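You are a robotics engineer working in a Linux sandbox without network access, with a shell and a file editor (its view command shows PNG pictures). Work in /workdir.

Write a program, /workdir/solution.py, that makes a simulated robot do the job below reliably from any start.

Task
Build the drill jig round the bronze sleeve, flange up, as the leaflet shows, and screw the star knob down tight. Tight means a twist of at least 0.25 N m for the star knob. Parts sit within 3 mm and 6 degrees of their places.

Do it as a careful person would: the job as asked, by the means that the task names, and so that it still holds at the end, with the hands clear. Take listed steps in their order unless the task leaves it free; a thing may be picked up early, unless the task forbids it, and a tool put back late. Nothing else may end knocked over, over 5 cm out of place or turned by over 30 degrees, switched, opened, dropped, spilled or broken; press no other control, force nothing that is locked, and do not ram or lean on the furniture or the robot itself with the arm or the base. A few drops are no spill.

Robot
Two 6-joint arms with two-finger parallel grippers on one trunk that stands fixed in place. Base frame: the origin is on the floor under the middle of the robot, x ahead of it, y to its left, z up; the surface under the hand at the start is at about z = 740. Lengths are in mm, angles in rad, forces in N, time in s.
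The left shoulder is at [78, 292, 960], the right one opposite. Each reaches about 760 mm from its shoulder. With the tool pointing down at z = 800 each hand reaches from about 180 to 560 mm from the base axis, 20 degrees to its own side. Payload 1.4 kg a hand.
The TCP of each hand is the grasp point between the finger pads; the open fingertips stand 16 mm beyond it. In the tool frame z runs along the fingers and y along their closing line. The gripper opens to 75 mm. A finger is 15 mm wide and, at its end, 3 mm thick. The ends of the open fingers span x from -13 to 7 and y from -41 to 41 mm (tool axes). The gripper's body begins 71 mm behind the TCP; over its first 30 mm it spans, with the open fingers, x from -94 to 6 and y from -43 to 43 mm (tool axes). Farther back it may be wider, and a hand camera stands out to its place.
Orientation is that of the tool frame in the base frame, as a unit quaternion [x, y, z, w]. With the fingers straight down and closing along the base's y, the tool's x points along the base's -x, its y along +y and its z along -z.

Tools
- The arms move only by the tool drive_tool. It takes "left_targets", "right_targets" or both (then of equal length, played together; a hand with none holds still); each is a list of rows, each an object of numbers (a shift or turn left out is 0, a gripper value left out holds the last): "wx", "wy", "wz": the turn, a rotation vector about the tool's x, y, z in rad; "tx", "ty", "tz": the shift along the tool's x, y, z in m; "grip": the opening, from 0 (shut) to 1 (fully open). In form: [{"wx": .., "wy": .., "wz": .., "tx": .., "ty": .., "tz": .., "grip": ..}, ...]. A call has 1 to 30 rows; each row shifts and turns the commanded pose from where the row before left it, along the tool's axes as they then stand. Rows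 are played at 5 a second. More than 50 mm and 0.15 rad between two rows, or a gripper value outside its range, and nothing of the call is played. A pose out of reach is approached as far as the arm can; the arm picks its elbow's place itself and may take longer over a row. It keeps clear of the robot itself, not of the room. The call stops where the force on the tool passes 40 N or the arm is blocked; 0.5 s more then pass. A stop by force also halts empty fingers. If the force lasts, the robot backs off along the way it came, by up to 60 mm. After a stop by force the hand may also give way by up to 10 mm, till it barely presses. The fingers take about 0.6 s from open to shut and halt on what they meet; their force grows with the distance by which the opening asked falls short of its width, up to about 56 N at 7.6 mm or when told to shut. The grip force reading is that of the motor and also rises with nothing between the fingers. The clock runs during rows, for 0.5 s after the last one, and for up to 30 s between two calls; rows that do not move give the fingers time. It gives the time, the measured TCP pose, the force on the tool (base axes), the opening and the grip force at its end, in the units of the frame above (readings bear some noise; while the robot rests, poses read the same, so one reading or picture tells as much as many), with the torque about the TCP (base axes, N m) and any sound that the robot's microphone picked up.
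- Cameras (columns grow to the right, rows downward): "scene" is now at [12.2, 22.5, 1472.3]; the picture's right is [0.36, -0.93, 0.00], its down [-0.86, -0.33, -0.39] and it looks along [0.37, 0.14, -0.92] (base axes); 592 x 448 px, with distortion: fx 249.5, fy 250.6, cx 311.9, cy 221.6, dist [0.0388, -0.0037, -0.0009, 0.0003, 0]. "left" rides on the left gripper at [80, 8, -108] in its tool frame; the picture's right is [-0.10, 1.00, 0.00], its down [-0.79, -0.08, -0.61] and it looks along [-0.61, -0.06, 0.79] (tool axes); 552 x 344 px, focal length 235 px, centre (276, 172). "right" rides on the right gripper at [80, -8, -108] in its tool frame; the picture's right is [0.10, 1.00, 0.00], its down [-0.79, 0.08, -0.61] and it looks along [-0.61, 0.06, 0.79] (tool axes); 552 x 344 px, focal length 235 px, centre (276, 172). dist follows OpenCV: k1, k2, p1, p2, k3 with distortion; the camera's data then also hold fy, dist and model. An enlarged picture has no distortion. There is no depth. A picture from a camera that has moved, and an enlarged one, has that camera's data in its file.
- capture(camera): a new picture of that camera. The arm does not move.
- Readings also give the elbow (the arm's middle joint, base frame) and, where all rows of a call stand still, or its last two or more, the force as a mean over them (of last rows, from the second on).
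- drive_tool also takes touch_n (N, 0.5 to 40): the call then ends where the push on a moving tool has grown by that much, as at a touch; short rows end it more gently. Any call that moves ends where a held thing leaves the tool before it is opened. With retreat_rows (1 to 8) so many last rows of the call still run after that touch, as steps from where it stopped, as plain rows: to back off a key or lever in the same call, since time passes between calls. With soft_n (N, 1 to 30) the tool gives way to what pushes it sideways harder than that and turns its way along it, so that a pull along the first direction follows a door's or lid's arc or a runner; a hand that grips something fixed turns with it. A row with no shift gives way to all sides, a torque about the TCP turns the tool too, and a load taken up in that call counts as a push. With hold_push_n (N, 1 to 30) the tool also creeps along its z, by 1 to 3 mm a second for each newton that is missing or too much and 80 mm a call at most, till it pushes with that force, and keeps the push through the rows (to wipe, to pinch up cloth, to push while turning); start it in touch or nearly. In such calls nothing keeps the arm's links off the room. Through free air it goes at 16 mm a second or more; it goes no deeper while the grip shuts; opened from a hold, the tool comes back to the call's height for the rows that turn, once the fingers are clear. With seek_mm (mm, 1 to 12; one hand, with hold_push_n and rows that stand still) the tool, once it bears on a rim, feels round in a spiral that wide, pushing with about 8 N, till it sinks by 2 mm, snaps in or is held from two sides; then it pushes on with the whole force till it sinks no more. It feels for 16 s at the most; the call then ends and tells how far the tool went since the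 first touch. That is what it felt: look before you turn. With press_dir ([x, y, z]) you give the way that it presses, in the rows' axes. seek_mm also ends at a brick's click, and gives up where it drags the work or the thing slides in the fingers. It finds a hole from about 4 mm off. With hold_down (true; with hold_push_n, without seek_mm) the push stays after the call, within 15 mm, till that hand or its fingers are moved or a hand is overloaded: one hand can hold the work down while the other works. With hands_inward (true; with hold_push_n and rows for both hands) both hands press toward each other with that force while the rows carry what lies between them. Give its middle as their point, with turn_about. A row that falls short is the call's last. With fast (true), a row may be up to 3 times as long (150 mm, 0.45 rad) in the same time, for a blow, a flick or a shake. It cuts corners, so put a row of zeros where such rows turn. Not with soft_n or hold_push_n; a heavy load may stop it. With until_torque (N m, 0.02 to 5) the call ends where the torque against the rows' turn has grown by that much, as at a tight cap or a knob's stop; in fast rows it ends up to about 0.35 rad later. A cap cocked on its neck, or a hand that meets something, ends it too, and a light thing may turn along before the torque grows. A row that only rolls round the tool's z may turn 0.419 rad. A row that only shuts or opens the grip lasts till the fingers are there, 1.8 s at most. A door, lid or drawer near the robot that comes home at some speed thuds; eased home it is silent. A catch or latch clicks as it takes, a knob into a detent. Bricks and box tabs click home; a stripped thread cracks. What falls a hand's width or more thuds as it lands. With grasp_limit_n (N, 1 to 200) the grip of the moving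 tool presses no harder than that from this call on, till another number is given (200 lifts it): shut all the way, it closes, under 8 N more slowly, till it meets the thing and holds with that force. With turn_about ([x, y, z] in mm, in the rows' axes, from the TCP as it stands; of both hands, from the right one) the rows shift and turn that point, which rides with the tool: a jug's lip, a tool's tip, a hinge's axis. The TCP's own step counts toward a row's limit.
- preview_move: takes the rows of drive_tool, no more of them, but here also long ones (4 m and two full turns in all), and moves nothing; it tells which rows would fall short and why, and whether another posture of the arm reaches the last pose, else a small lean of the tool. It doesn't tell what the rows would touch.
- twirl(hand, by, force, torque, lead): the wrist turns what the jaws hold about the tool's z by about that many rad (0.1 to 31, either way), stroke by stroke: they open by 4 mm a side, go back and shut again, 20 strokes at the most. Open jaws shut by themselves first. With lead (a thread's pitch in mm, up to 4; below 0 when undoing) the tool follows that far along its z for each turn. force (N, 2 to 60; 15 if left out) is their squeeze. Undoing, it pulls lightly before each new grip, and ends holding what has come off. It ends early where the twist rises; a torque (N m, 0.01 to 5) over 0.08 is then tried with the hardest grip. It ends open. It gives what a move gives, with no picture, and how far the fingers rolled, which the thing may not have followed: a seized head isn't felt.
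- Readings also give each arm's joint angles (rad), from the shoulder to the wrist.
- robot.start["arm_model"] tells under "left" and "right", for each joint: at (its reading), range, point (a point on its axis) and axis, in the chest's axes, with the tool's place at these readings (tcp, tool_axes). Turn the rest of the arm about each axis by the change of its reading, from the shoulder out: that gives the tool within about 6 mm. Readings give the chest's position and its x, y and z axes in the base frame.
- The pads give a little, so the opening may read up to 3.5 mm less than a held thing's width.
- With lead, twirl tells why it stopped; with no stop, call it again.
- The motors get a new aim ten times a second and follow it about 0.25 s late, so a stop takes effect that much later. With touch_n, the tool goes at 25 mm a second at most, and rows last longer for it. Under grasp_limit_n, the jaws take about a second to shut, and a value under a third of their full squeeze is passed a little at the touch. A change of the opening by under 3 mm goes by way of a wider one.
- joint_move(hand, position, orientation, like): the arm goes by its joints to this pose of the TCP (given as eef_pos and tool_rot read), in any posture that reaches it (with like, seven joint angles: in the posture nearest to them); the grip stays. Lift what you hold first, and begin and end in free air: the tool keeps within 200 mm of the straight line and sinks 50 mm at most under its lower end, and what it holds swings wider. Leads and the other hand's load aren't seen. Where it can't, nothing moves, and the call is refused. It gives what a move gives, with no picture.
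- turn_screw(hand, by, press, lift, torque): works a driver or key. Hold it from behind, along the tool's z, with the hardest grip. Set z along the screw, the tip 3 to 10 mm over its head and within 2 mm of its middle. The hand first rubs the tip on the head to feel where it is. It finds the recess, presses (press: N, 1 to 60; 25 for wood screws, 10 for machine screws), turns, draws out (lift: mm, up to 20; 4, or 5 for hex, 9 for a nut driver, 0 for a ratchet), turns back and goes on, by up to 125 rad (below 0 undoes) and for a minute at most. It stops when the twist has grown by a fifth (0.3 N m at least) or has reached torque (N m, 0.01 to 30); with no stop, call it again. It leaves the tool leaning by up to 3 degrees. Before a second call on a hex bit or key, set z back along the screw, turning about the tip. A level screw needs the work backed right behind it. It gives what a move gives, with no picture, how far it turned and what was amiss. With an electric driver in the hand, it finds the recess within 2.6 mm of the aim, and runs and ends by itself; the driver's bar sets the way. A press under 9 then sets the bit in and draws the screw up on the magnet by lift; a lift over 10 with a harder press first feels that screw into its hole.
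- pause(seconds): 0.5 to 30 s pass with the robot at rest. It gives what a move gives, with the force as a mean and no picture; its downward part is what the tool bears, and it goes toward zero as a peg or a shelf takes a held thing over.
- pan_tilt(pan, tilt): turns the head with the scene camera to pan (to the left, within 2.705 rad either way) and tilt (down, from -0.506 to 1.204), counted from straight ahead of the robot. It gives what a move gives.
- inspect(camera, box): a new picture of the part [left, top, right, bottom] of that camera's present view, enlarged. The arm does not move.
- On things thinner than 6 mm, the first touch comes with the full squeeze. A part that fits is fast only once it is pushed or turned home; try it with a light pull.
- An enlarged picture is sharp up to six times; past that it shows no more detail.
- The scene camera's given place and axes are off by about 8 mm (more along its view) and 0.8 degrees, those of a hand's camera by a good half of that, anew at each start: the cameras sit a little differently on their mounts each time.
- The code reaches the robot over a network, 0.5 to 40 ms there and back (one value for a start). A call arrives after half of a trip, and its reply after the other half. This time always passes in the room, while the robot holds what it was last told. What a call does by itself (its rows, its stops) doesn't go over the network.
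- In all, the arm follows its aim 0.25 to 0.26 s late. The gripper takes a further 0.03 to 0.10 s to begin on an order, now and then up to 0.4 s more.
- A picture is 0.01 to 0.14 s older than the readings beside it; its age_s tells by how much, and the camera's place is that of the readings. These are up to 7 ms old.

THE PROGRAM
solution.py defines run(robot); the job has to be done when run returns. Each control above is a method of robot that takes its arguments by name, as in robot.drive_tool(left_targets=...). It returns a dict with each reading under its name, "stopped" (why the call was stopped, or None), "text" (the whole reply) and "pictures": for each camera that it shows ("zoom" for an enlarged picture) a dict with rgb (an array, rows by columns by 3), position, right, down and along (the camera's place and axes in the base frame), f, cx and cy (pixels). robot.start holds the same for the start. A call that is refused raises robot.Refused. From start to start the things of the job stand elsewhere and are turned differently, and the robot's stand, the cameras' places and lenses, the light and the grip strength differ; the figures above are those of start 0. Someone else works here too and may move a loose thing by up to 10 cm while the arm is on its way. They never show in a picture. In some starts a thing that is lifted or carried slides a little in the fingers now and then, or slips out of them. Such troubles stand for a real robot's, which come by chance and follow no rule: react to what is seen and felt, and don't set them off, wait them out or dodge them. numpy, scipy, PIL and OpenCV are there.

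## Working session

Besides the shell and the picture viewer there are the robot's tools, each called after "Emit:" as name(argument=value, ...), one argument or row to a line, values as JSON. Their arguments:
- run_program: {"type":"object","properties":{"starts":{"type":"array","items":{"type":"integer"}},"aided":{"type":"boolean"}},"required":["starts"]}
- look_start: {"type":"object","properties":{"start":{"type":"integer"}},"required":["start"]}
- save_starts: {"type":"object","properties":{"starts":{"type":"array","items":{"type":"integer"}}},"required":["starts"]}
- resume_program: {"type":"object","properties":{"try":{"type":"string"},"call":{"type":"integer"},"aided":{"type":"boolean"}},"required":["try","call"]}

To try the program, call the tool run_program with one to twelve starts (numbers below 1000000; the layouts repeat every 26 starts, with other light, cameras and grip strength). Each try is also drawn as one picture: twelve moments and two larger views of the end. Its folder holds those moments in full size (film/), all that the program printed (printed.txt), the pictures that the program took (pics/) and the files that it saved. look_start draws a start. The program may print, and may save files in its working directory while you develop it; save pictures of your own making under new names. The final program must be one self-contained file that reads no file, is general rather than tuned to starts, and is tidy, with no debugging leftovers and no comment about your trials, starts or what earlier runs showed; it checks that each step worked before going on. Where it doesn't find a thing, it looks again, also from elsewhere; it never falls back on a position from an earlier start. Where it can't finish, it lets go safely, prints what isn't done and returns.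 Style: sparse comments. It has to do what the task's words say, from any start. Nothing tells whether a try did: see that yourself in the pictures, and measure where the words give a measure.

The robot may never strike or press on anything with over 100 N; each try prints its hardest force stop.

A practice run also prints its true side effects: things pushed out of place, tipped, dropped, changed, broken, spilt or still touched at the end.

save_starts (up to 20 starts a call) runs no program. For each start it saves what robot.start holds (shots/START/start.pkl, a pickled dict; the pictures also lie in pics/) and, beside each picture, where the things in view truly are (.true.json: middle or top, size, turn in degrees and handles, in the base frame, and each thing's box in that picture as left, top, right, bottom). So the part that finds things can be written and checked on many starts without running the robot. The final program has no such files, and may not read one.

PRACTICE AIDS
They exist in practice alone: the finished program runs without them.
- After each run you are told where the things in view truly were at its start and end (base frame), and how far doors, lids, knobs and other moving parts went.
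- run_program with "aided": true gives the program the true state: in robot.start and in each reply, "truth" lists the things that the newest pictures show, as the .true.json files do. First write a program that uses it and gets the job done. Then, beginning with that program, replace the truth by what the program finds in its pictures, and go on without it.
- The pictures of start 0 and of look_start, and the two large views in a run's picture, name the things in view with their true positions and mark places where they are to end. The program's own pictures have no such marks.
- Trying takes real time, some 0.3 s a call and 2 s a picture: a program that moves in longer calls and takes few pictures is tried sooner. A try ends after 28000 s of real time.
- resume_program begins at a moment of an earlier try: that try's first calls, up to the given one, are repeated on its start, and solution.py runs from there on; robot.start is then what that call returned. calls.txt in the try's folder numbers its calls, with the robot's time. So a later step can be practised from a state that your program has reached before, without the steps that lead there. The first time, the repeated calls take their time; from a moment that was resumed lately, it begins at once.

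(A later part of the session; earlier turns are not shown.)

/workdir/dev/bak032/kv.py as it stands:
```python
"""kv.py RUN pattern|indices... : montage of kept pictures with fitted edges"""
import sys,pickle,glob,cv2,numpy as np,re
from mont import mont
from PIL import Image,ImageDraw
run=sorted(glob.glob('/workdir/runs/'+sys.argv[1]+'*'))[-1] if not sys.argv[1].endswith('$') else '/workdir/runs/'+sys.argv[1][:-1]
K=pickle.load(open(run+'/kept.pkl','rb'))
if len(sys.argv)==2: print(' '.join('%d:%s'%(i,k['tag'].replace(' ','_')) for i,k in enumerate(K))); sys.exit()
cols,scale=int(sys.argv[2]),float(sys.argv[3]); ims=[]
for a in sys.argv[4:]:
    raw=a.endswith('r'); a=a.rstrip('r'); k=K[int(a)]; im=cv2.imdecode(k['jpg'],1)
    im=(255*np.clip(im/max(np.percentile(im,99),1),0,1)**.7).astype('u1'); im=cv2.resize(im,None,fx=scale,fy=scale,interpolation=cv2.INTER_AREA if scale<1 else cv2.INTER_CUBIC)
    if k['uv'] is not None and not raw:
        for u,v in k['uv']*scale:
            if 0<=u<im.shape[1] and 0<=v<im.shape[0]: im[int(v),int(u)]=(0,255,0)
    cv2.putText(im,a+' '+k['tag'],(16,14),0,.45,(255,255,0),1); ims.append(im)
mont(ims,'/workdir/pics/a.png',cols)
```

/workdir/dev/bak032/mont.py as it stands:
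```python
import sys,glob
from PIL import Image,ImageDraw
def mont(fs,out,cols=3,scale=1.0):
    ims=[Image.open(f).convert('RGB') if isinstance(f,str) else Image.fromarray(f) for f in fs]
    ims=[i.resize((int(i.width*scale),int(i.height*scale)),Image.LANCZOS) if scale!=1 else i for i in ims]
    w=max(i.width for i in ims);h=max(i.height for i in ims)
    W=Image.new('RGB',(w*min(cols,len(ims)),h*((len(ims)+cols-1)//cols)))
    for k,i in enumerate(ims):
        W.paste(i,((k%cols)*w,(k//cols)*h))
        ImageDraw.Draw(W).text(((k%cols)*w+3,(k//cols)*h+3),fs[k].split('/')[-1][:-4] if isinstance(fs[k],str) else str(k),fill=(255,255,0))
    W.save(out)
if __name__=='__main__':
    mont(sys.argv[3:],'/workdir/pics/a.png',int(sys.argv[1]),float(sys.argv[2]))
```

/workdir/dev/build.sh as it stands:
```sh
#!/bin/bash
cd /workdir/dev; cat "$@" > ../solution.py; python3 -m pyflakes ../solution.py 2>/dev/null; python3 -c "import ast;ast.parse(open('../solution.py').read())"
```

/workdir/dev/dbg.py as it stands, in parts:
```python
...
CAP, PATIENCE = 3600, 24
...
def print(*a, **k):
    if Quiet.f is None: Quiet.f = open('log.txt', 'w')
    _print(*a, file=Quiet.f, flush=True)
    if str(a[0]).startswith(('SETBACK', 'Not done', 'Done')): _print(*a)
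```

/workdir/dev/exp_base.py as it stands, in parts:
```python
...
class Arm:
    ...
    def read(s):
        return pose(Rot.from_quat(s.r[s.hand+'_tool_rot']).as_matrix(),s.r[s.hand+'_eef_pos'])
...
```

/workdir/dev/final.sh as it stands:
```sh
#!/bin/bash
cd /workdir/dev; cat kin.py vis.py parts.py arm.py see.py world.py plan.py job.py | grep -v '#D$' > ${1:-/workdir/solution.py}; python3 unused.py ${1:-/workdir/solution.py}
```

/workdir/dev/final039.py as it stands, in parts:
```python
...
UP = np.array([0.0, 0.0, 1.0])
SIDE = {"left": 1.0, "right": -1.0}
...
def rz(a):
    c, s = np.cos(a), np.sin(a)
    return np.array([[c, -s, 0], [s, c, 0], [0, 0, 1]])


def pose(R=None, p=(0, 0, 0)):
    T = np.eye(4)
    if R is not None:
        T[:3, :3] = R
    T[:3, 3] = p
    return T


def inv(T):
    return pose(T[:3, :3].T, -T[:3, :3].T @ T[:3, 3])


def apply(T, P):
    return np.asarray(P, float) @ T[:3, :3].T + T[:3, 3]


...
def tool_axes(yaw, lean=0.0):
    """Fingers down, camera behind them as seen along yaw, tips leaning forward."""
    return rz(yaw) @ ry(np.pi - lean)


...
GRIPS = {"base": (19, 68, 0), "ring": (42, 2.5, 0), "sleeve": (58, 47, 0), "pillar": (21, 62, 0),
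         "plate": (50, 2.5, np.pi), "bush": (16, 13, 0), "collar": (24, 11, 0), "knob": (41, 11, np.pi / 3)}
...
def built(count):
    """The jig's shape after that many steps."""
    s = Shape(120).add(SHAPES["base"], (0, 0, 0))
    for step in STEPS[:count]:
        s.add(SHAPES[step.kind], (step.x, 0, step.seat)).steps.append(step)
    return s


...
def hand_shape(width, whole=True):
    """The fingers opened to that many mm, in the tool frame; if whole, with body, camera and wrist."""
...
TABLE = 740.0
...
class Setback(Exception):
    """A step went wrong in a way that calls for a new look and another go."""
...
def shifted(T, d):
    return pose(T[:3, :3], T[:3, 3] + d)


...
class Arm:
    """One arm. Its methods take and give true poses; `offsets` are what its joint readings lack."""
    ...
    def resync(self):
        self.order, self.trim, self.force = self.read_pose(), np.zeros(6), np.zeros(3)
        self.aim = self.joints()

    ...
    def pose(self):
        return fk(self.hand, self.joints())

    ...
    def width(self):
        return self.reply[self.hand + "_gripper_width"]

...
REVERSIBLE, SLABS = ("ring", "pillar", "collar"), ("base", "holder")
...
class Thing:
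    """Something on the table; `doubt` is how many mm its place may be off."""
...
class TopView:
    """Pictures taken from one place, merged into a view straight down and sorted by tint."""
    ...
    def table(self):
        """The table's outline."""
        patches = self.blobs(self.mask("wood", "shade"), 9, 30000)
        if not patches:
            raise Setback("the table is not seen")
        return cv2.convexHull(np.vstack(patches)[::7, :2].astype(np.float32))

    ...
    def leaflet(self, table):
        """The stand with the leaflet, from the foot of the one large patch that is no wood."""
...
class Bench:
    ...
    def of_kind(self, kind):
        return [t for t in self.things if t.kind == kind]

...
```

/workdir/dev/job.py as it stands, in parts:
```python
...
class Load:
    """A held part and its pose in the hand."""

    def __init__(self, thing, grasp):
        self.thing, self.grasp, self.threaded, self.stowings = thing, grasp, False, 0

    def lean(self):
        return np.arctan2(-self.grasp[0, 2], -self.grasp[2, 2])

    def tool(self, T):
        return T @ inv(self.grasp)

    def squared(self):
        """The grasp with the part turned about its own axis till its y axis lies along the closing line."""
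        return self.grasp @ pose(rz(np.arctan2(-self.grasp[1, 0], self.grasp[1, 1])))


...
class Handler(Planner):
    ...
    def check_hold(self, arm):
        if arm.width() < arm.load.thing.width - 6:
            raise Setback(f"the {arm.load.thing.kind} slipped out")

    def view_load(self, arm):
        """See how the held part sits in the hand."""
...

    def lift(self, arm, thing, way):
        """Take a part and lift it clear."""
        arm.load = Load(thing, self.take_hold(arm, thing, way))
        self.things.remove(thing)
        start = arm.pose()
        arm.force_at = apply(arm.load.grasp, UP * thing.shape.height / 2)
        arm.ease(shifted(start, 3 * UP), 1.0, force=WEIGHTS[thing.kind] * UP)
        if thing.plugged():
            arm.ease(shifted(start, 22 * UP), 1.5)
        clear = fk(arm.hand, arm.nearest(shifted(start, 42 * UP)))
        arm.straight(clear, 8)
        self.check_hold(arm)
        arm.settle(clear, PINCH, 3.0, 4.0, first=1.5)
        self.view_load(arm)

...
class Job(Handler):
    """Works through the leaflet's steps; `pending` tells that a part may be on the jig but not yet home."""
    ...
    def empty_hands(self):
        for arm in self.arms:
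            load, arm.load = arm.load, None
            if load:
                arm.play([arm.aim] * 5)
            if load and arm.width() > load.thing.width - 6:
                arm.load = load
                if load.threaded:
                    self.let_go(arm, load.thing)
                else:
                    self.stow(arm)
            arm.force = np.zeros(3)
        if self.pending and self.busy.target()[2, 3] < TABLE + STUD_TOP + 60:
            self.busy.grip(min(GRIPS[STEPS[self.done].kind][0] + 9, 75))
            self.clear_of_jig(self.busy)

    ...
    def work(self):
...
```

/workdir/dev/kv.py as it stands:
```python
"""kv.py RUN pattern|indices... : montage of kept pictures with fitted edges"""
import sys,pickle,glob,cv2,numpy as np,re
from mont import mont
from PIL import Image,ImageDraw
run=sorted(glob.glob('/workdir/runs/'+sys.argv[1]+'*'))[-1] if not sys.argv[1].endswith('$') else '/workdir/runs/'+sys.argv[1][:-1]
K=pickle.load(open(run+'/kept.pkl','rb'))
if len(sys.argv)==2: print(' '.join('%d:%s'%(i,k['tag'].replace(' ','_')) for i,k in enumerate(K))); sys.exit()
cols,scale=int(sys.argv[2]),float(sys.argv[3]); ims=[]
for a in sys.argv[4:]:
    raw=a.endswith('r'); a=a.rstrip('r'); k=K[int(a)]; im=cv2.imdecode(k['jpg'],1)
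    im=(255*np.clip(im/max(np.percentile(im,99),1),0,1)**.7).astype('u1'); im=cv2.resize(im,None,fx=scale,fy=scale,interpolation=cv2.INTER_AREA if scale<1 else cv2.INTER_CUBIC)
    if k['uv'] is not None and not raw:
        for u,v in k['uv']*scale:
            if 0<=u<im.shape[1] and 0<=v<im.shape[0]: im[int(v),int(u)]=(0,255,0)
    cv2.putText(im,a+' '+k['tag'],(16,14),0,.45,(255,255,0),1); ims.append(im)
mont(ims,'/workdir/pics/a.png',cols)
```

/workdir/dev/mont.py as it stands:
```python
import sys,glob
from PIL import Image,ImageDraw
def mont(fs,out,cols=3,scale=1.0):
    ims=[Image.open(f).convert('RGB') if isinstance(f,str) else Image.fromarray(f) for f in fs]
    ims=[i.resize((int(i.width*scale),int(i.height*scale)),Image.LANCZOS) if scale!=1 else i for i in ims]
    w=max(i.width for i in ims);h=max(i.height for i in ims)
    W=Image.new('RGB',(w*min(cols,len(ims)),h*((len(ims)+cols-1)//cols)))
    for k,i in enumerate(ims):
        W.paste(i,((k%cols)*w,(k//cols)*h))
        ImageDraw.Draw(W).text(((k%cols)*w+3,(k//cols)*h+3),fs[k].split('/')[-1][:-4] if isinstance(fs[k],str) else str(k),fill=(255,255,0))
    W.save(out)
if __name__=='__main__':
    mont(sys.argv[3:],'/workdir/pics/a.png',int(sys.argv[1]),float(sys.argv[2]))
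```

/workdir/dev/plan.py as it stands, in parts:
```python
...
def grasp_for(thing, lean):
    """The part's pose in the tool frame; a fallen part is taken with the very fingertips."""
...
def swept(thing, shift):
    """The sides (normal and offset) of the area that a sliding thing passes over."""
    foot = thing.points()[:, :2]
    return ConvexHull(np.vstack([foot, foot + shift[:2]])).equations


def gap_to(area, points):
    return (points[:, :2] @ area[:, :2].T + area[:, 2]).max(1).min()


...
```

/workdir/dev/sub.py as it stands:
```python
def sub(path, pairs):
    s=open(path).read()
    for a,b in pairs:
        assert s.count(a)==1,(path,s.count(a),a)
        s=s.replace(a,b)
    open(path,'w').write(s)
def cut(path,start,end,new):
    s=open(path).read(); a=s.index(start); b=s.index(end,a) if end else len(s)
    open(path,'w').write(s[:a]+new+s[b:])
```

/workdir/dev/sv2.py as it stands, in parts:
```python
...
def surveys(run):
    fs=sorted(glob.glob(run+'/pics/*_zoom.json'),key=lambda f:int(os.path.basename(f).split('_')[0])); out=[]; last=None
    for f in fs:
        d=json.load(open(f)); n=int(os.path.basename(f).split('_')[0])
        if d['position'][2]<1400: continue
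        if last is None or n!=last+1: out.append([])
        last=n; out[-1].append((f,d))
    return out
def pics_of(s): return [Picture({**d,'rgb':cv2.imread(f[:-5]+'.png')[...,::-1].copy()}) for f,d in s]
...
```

View /workdir/runs/040_start323/film.png

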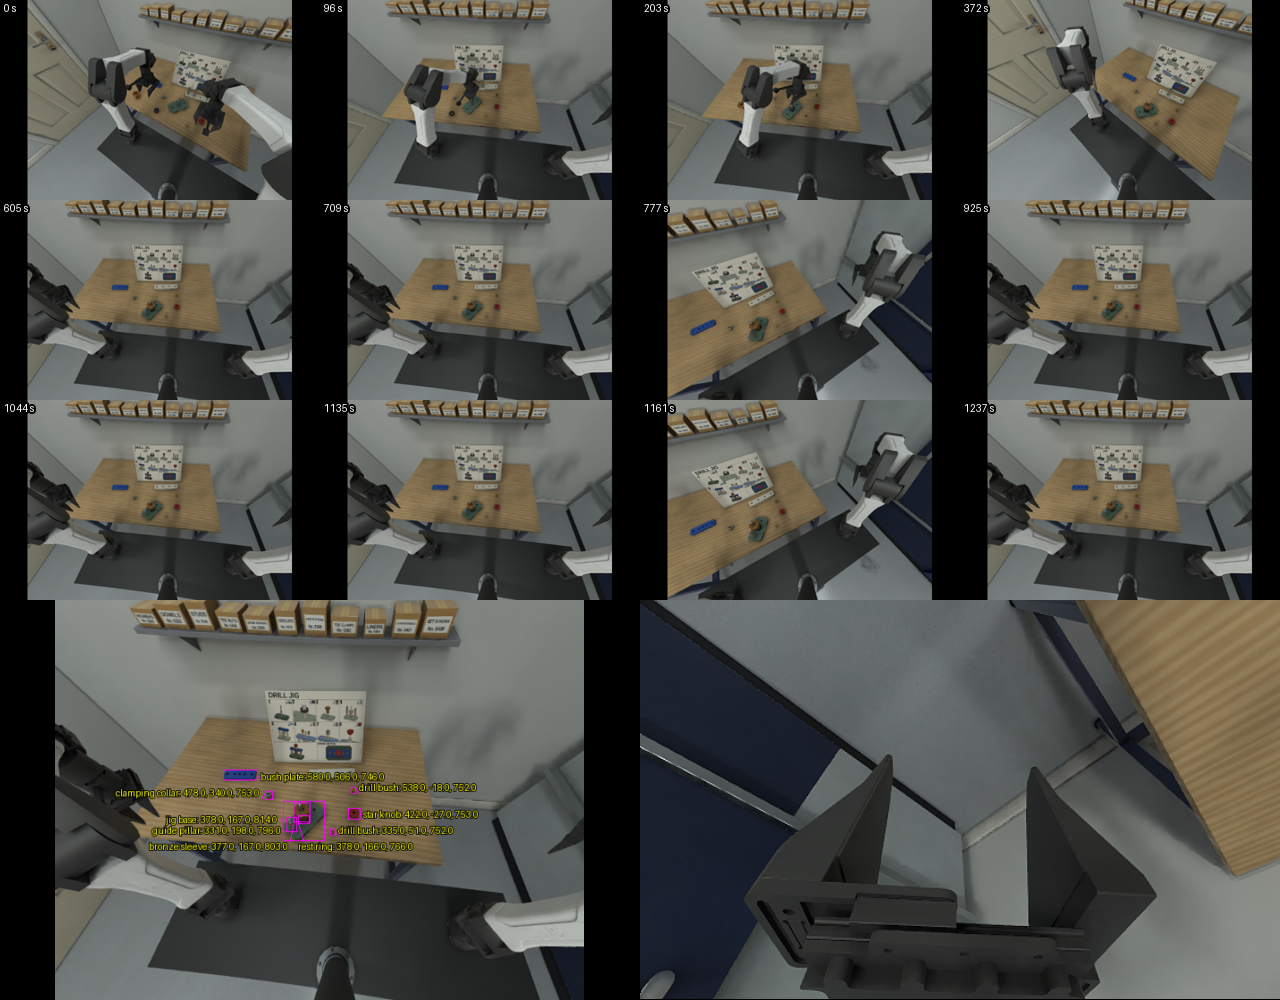

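```bash
cd /workdir/dev; awk '$2>325 && $2<372' ../runs/040_start323/calls.txt | cut -c1-150; python3 kv.py '040_start323$' | tr ' ' '\n' | grep pillar | tr '\n' ' '; python3 - <<'E'
import cv2,numpy as np
a=[cv2.imread(f'/workdir/runs/040_start323/stock{k}.jpg') for k in (2,4)]
print(a[0].shape)
cv2.imwrite('/workdir/pics/a.png',cv2.resize(np.vstack(a),None,fx=.7,fy=.7))
E
```

```text
149 326.5 s drive_tool
150 328.2 s drive_tool
151 329.9 s drive_tool
152 331.6 s drive_tool
153 333.3 s drive_tool
154 333.3 s inspect
155 335.9 s drive_tool
156 337.6 s drive_tool
157 337.6 s inspect
158 339.3 s drive_tool
159 340.8 s drive_tool
160 343.2 s drive_tool
161 347.5 s drive_tool
162 348.6 s drive_tool
163 350.1 s drive_tool
164 355.5 s drive_tool
165 356.5 s pan_tilt
166 356.5 s capture
167 356.5 s inspect
168 356.5 s inspect
169 356.5 s inspect
170 356.5 s inspect
171 356.5 s inspect
172 356.6 s inspect
173 356.6 s inspect
174 356.6 s inspect
175 356.6 s inspect
176 367.5 s pan_tilt
177 367.5 s capture
178 367.5 s inspect
179 367.5 s inspect
180 367.5 s inspect
181 367.5 s inspect
182 367.5 s inspect
183 367.6 s inspect
184 367.6 s inspect
185 367.6 s inspect
186 367.6 s inspect
32:locate_pillar 33:locate_pillar 34:locate_pillar 35:locate_pillar 36:locate_pillar 37:locate_pillar 38:locate_pillar 39:load_pillar 40:load_pillar 42:load_pillar (962, 1850, 3)
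```

View /workdir/pics/a.png

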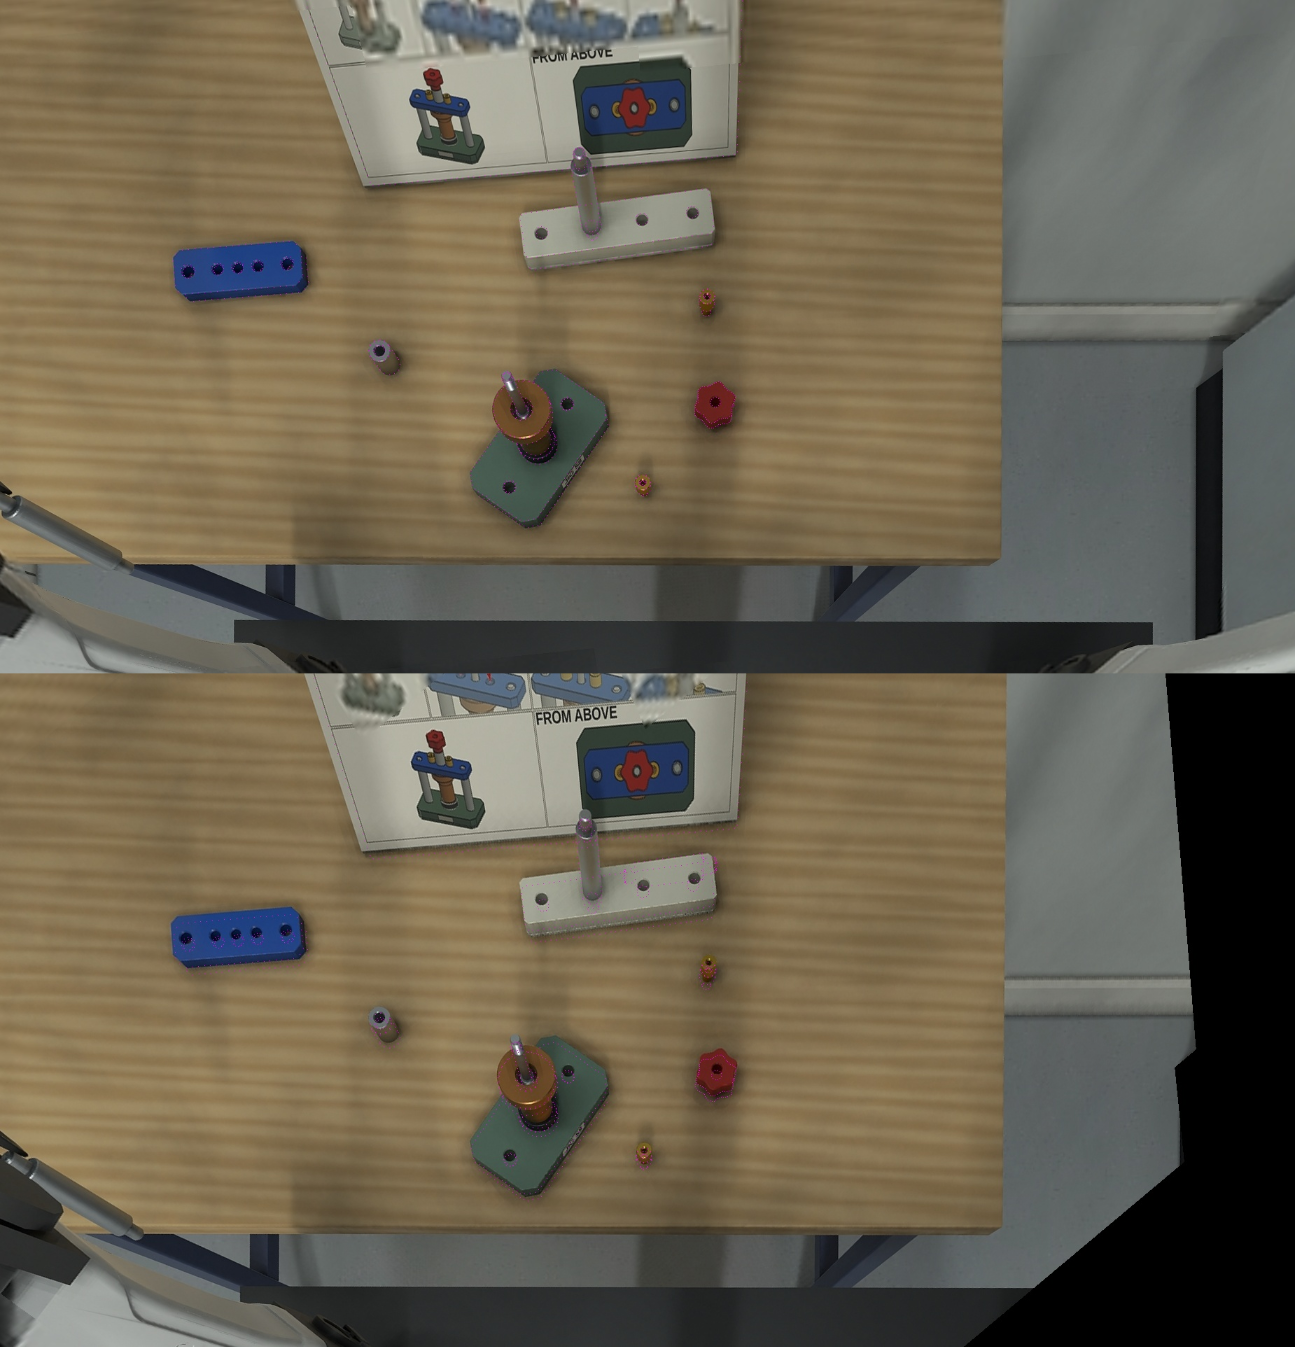

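```bash
cd /workdir/dev; grep -h "^  width" ../runs/0[23]*/log.txt | awk '$2<9' | sort | uniq -c | head; python3 - <<'E'
from sub import *
s=open('job.py').read().replace('threaded','lodged'); open('job.py','w').write(s)
sub('job.py',[
('''    """A held part and its pose in the hand."""''','''    """A held part and its pose in the hand; if `lodged`, it stays where it is when let go of."""'''),
('''            raise Setback(f"the {arm.load.thing.kind} slipped out")

''','''            raise Setback(f"the {arm.load.thing.kind} has slipped")

'''),
('''    def lift(self, arm, thing, way):''','''    def view_caught(self, arm):
        """Find a part anew that has slid till the fingers shut on a thinner piece of it, such as a pillar's top pin."""
        load, thing = arm.load, arm.load.thing
        thing.width = arm.width()
        by_pin = thing.kind == "pillar" and (arm.pose() @ load.grasp)[2, 2] > 0.5
        if by_pin:
            thing.tips = thing.shape.height - 11
            load.grasp = load.grasp @ pose(p=(apply(inv(load.grasp), 15 * UP)[2] - thing.tips) * UP)
        self.view_load(arm)
        foot = (arm.pose() @ load.grasp)[:3, 3]
        print("  caught", foot, apply(inv(load.grasp), 15 * UP))  #D
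        if by_pin and foot[2] < TABLE + 13:
            load.lodged = any(gap_to(swept(t, 0 * UP), foot[None]) < 0 for t in self.things if t.kind in SLABS)

    def lift(self, arm, thing, way):'''),
('''            if load and arm.width() > load.thing.width - 6:
                arm.load = load
                if load.lodged:
''','''            slid = load and arm.width() < load.thing.width - 6
            # Fingers that lose a part over the jig may shut on its stud.
            if load and arm.width() > 4 and not (slid and self.pending and load.thing.kind != "pillar"):
                arm.load = load
                if slid:
                    self.view_caught(arm)
                if load.lodged:
''')])
E
grep -n "^calibrated\|^fingers\|^STOCK" ../runs/040_start323/log.txt | head -4 | cut -c1-300; sed -n 55,64p ../runs/040_start323/log.txt; grep -n -B3 "^pillar" ../runs/040_start323/log.txt | head -5
cat > mkres.py <<'E'
exec(open('sv2.py').read().split("if __name__")[0])
run='/workdir/runs/040_start323'
K=pickle.load(open(run+'/kept.pkl','rb'))
class RR: start={h+k:v for h,y in (('left',1),('right',-1)) for k,v in (('_tool_rot',Rot.from_matrix(tool_axes(.8*y,.1)).as_quat()),('_eef_pos',[215,520*y,1000]),('_gripper_width',75))}
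hands=[Thing('hand',Arm(RR,h).pose(),hand_shape(75)) for h in SIDE]
S=surveys(run); p=TopView(pics_of(S[1]),None); tab=p.table(); lf=p.leaflet(tab)
th=p.things(tab,lf,['base','holder','plate','knob','pillar','collar','bush','bush'],[Thing('base',pose(rz(np.radians(-35)),[381,160,740]),built(2))],hands)
off=[l for l in open(run+'/log.txt') if l.startswith('calibrated')][0]
off=np.radians([float(v) for v in off.split('[')[1].split(']')[0].split()])
k=K[35]; J=[q for q in K[:35] if q['tag']=='jig'][-1]
d=K[36]['T'][:3,3]-[t for t in th if t.kind=='pillar'][0].T[:3,3]; d[2]=0
things=[(t.kind,(J['T'] if t.kind=='base' else shifted(t.T,d)).tolist()) for t in lf+th]
open('res323.py','w').write(f'''
def run(robot):
    j=Job(robot); j.table=np.float32({tab.tolist()}); j.things=[Thing(k,np.array(T)) for k,T in {things}]
    j.jig=j.of_kind('base')[0]; j.done=2; j.slid=True; j.jig.shape=built(2); j.jig.width,tips,j.jig.period=GRIPS['sleeve']; j.jig.tips=32+tips; j.jig.doubt=2
    a=j.busy=j.arms[0]; a.offsets=np.array({off.tolist()}); a.mount=a.finger_mount=np.array({(inv(k['tool'])@k['place']).tolist()}); a.sightings=[1]; a.opening=0; a.resync()
    t=Thing('pillar',np.array({k['T'].tolist()})); a.load=Load(t,grasp_for(t,np.radians(28))); a.force_at=apply(a.load.grasp,UP*50)
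    global CAP; CAP=robot.start['clock']+330
    j.work()
''')
print(d)
E
python3 mkres.py; ./build.sh $(cat files.txt) res323.py
```

```text
1:STOCK [('leaflet', 705, 147), ('base', 466, 179), ('holder', 630, 73), ('plate', 586, 501), ('sleeve', 367, 547), ('knob', 426, -36), ('ring', 336, 319), ('pillar', 621, 158), ('pillar', 628, 101), ('collar', 483, 335), ('bush', 544, -27), ('bush', 339, 44)] missing []
3:fingers left 0.95 [-0.55  0.42 -3.03]
10:calibrated [-0.98 -0.6   1.36  1.2  -2.66  1.41]
72:STOCK [('leaflet', 705, 147), ('base', 381, 160), ('holder', 629, 73), ('plate', 586, 501), ('knob', 426, -36), ('pillar', 627, 102), ('collar', 483, 335), ('bush', 544, -27), ('bush', 338, 44)] missing ['pillar']
  load 0.77 613 [-0.13 -0.11  0.01] [-0.1   0.02  0.01] 57.4
  jig 0.85 406 [-0.5   0.94  0.95] [0.09 0.15]
  part at [-0.02 -0.82 91.79] [-0.08  0.26  0.11]
  pushed [-1.47  0.13 -7.66] [-0.9, 0.8, -5.3] [-0.2  0. ]
  seat push 2 [-2.2   1.3  -0.44]
  jig 0.83 313 [-1.01  1.49 -0.14] [0.2  0.11]
  seen 0.86 285 [-0.61  0.01 -0.43] 2
  locate pillar 0.71 172 [602.9  169.51 747.49] [-2.68  5.6   2.91] 
pillar left cost 0.4 [  28. -165.] False t 305.7
  locate pillar 0.70 242 [603.02 166.95 748.65] [ 0.12 -2.56  1.15] 
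60-  jig 0.83 313 [-1.01  1.49 -0.14] [0.2  0.11]
61-  seen 0.86 285 [-0.61  0.01 -0.43] 2
62-  locate pillar 0.71 172 [602.9  169.51 747.49] [-2.68  5.6   2.91] 
63:pillar left cost 0.4 [  28. -165.] False t 305.7
--
[-19.25   8.89   0.  ]
```

Emit:
resume_program(
  try="040_start323",
  call=162,
)

```text
start 323: the program ran to its end; ended at 703 s after 178 calls; force stops 0; side effects: none; picture: runs/041_start323/film.png
truly, at the start (base frame, mm): jig base middle [461.0, 186.0, 814.0], turned -35.0 degrees; rest ring middle [332.0, 323.0, 746.0], turned 63.0 degrees; bronze sleeve middle [363.0, 551.0, 771.0], turned -127.0 degrees; guide pillar middle [612.0, 164.0, 796.0], turned -83.0 degrees; drill bush middle [335.0, 51.0, 752.0], turned -117.0 degrees; guide pillar middle [619.0, 109.0, 796.0], turned -83.0 degrees; drill bush middle [538.0, -18.0, 752.0], turned -75.0 degrees; bush plate middle [580.0, 506.0, 746.0], turned 94.0 degrees; clamping collar middle [478.0, 340.0, 753.0], turned 165.0 degrees; star knob middle [422.0, -27.0, 753.0], turned 168.0 degrees; pillar holder middle [623.0, 81.0, 750.0], turned -83.0 degrees
truly, at the end (base frame, mm): jig base middle [378.0, 167.0, 814.0], turned -35.0 degrees; rest ring middle [378.0, 166.0, 766.0], turned 13.0 degrees; bronze sleeve middle [377.0, 167.0, 803.0], turned 168.0 degrees; guide pillar middle [331.0, 199.0, 796.0], turned -96.0 degrees; drill bush middle [335.0, 51.0, 752.0], turned -117.0 degrees; guide pillar middle [423.0, 135.0, 796.0], turned -5.0 degrees; drill bush middle [538.0, -18.0, 752.0], turned -75.0 degrees; bush plate middle [481.0, 471.0, 746.0], turned 30.0 degrees; clamping collar middle [478.0, 340.0, 753.0], turned 165.0 degrees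; star knob middle [422.0, -27.0, 753.0], turned 168.0 degrees
Not done, still to be fitted: plate, bush, bush, collar, knob
```

```bash
cd /workdir/dev; head -32 ../runs/041_start323/log.txt | cut -c1-260; grep -A30 "^drag" ../runs/041_start323/log.txt | cut -c1-200; python3 kv.py '041_start323$' 3 0.9 0 1 2 3 4 5 6 7 8
```

```text
  load 0.73 285 [-9.27  1.11 -0.84] [ 0.66  0.73 -0.18] 11.0
  caught [598.82 168.37 767.75] [12.76 -0.02 91.02]
  load 0.75 281 [-0.15 -0.06  0.16] [-0.05 -0.09  0.01] 11.0
  jig 0.84 193 [6.31 1.18 6.45] [-0.38  0.05]
  part at [-8.6  -1.55 94.03] [-0.1   0.34  0.12]
  load 0.69 279 [-0.67 -0.02 -0.33] [-0.    0.76 -0.01] 11.0
  jig 0.78 332 [-3.4   0.18 -1.54] [-0.66  0.07]
  part at [ 2.7   0.1  24.22] [0.07 1.04 0.13]
  jig 0.78 339 [-0.4   0.33  0.08] [-0.64  0.16]
  part at [ 0.57 -0.06 25.22] [ 0.37 -0.04 -0.12]
  pushed [-2.16  0.56 -6.34] [2.6, -0.3, -1.0] [-0.62  0.  ]
  seat push 2 [-3.2   0.22 -2.98]
  jig 0.81 362 [-1.44 -0.55 -1.47] [-0.7   0.15]
  seen 0.73 240 [ 0.14 -0.07 -1.12] 2
STOCK [('leaflet', 705, 147), ('base', 381, 160), ('holder', 628, 73), ('plate', 586, 501), ('knob', 426, -36), ('pillar', 618, 158), ('pillar', 626, 102), ('collar', 483, 335), ('bush', 545, -27), ('bush', 339, 44)] missing []
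  locate pillar 0.80 190 [598.35 166.5  747.6 ] [-19.23   8.29   3.03] 
pillar left cost 0.3 [  28. -165.] False t 421.4
  locate pillar 0.69 241 [599.46 168.42 748.45] [1.11 1.92 0.85] 
  locate pillar 0.72 247 [598.72 166.99 748.37] [-0.74 -1.43 -0.08] 
  at grasp [ 0.38  0.64 -1.22]
  width 19.9 50.8
  load 0.71 240 [ 0.59 -0.51 -0.34] [-0.3   0.93  0.08] 19.9
  load 0.71 240 [-0.09  0.11 -0.16] [ 0.06  0.37 -0.02] 19.9
  jig 0.86 406 [ 5.12  1.2  -1.94] [-0.35  0.16]
  part at [ -3.57   0.61 100.61] [-0.18 -0.2  -0.14]
  load 0.75 243 [-0.48  0.01  0.75] [-0.08 -1.74  0.02] 19.9
  jig 0.87 325 [-2.23  1.65  1.25] [-0.13  0.11]
  part at [ 2.26 -0.64 23.33] [-0.16 -2.17 -0.02]
  jig 0.87 312 [-0.16  0.02 -0.09] [-0.09  0.17]
  part at [ 0.12  0.3  23.57] [ 0.05  0.02 -0.15]
  pushed [-0.8   0.03 -7.71] [0.1, 0.1, -1.4] [-0.58  0.  ]
  seat push 2 [-1.19  0.58 -0.56]
```

View /workdir/pics/a.png

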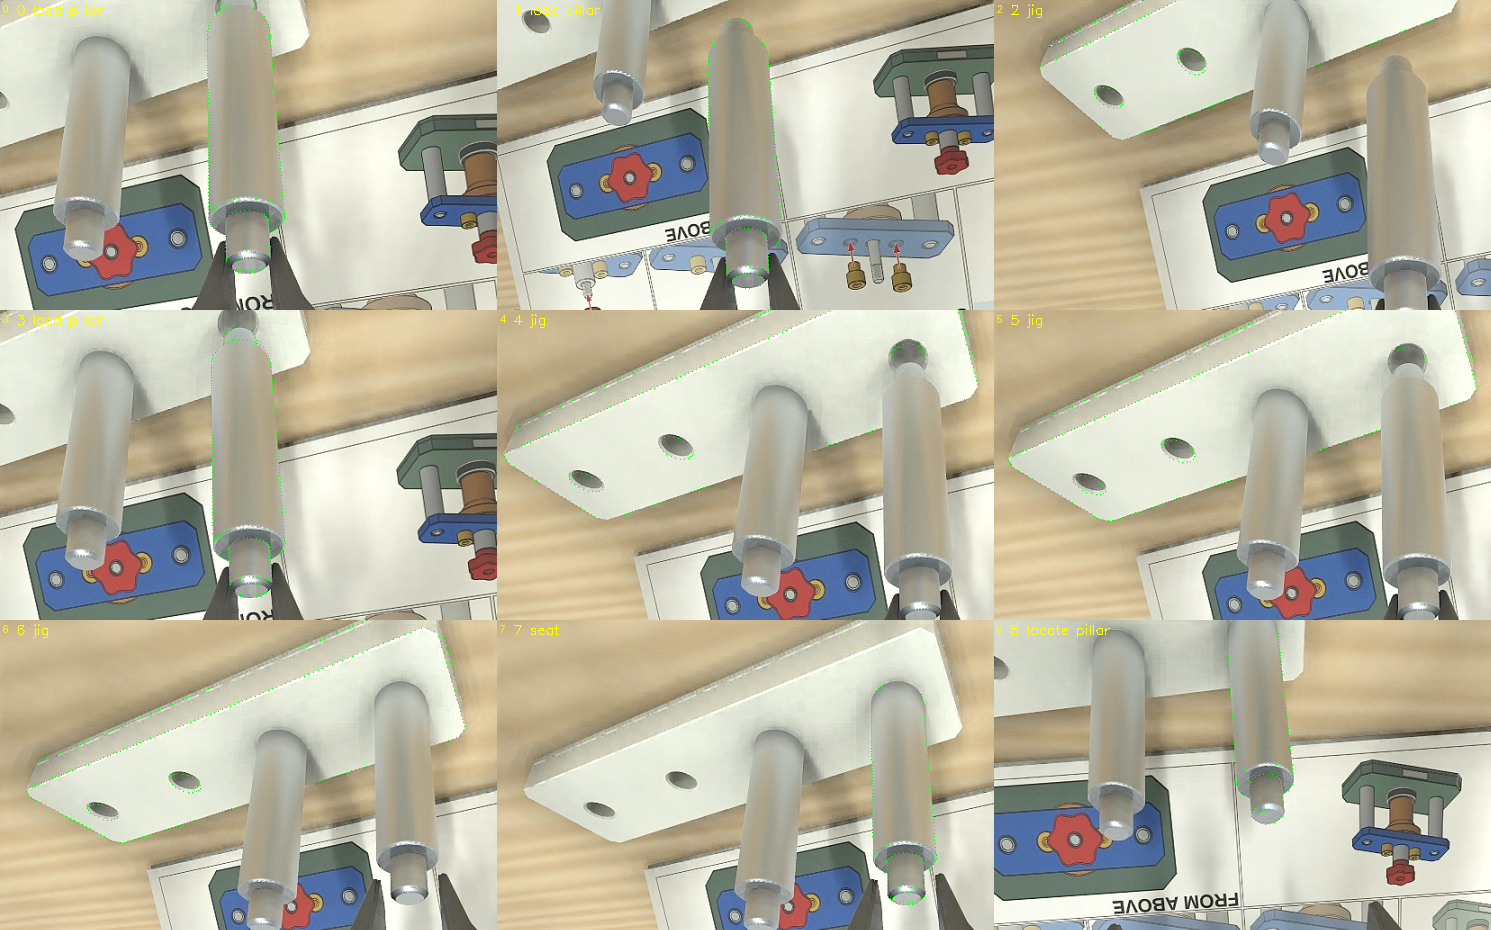

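```bash
cd /workdir/dev; ./final.sh /tmp/final_check.py; awk 'length>120' /tmp/final_check.py; ./build.sh $(cat files.txt); tail -3 ../solution.py; df -h /workdir | tail -1; rm ../runs/040_start323/stock[1-9][0-9]*.jpg
```

```text
unused def run
lines 2324 long []
    if Quiet.f is None: Quiet.f = open('log.txt', 'w')
    _print(*a, file=Quiet.f, flush=True)
    if str(a[0]).startswith(('SETBACK', 'Not done', 'Done')): _print(*a)
/dev/vda        252G  3.6G   78G   5% /
```

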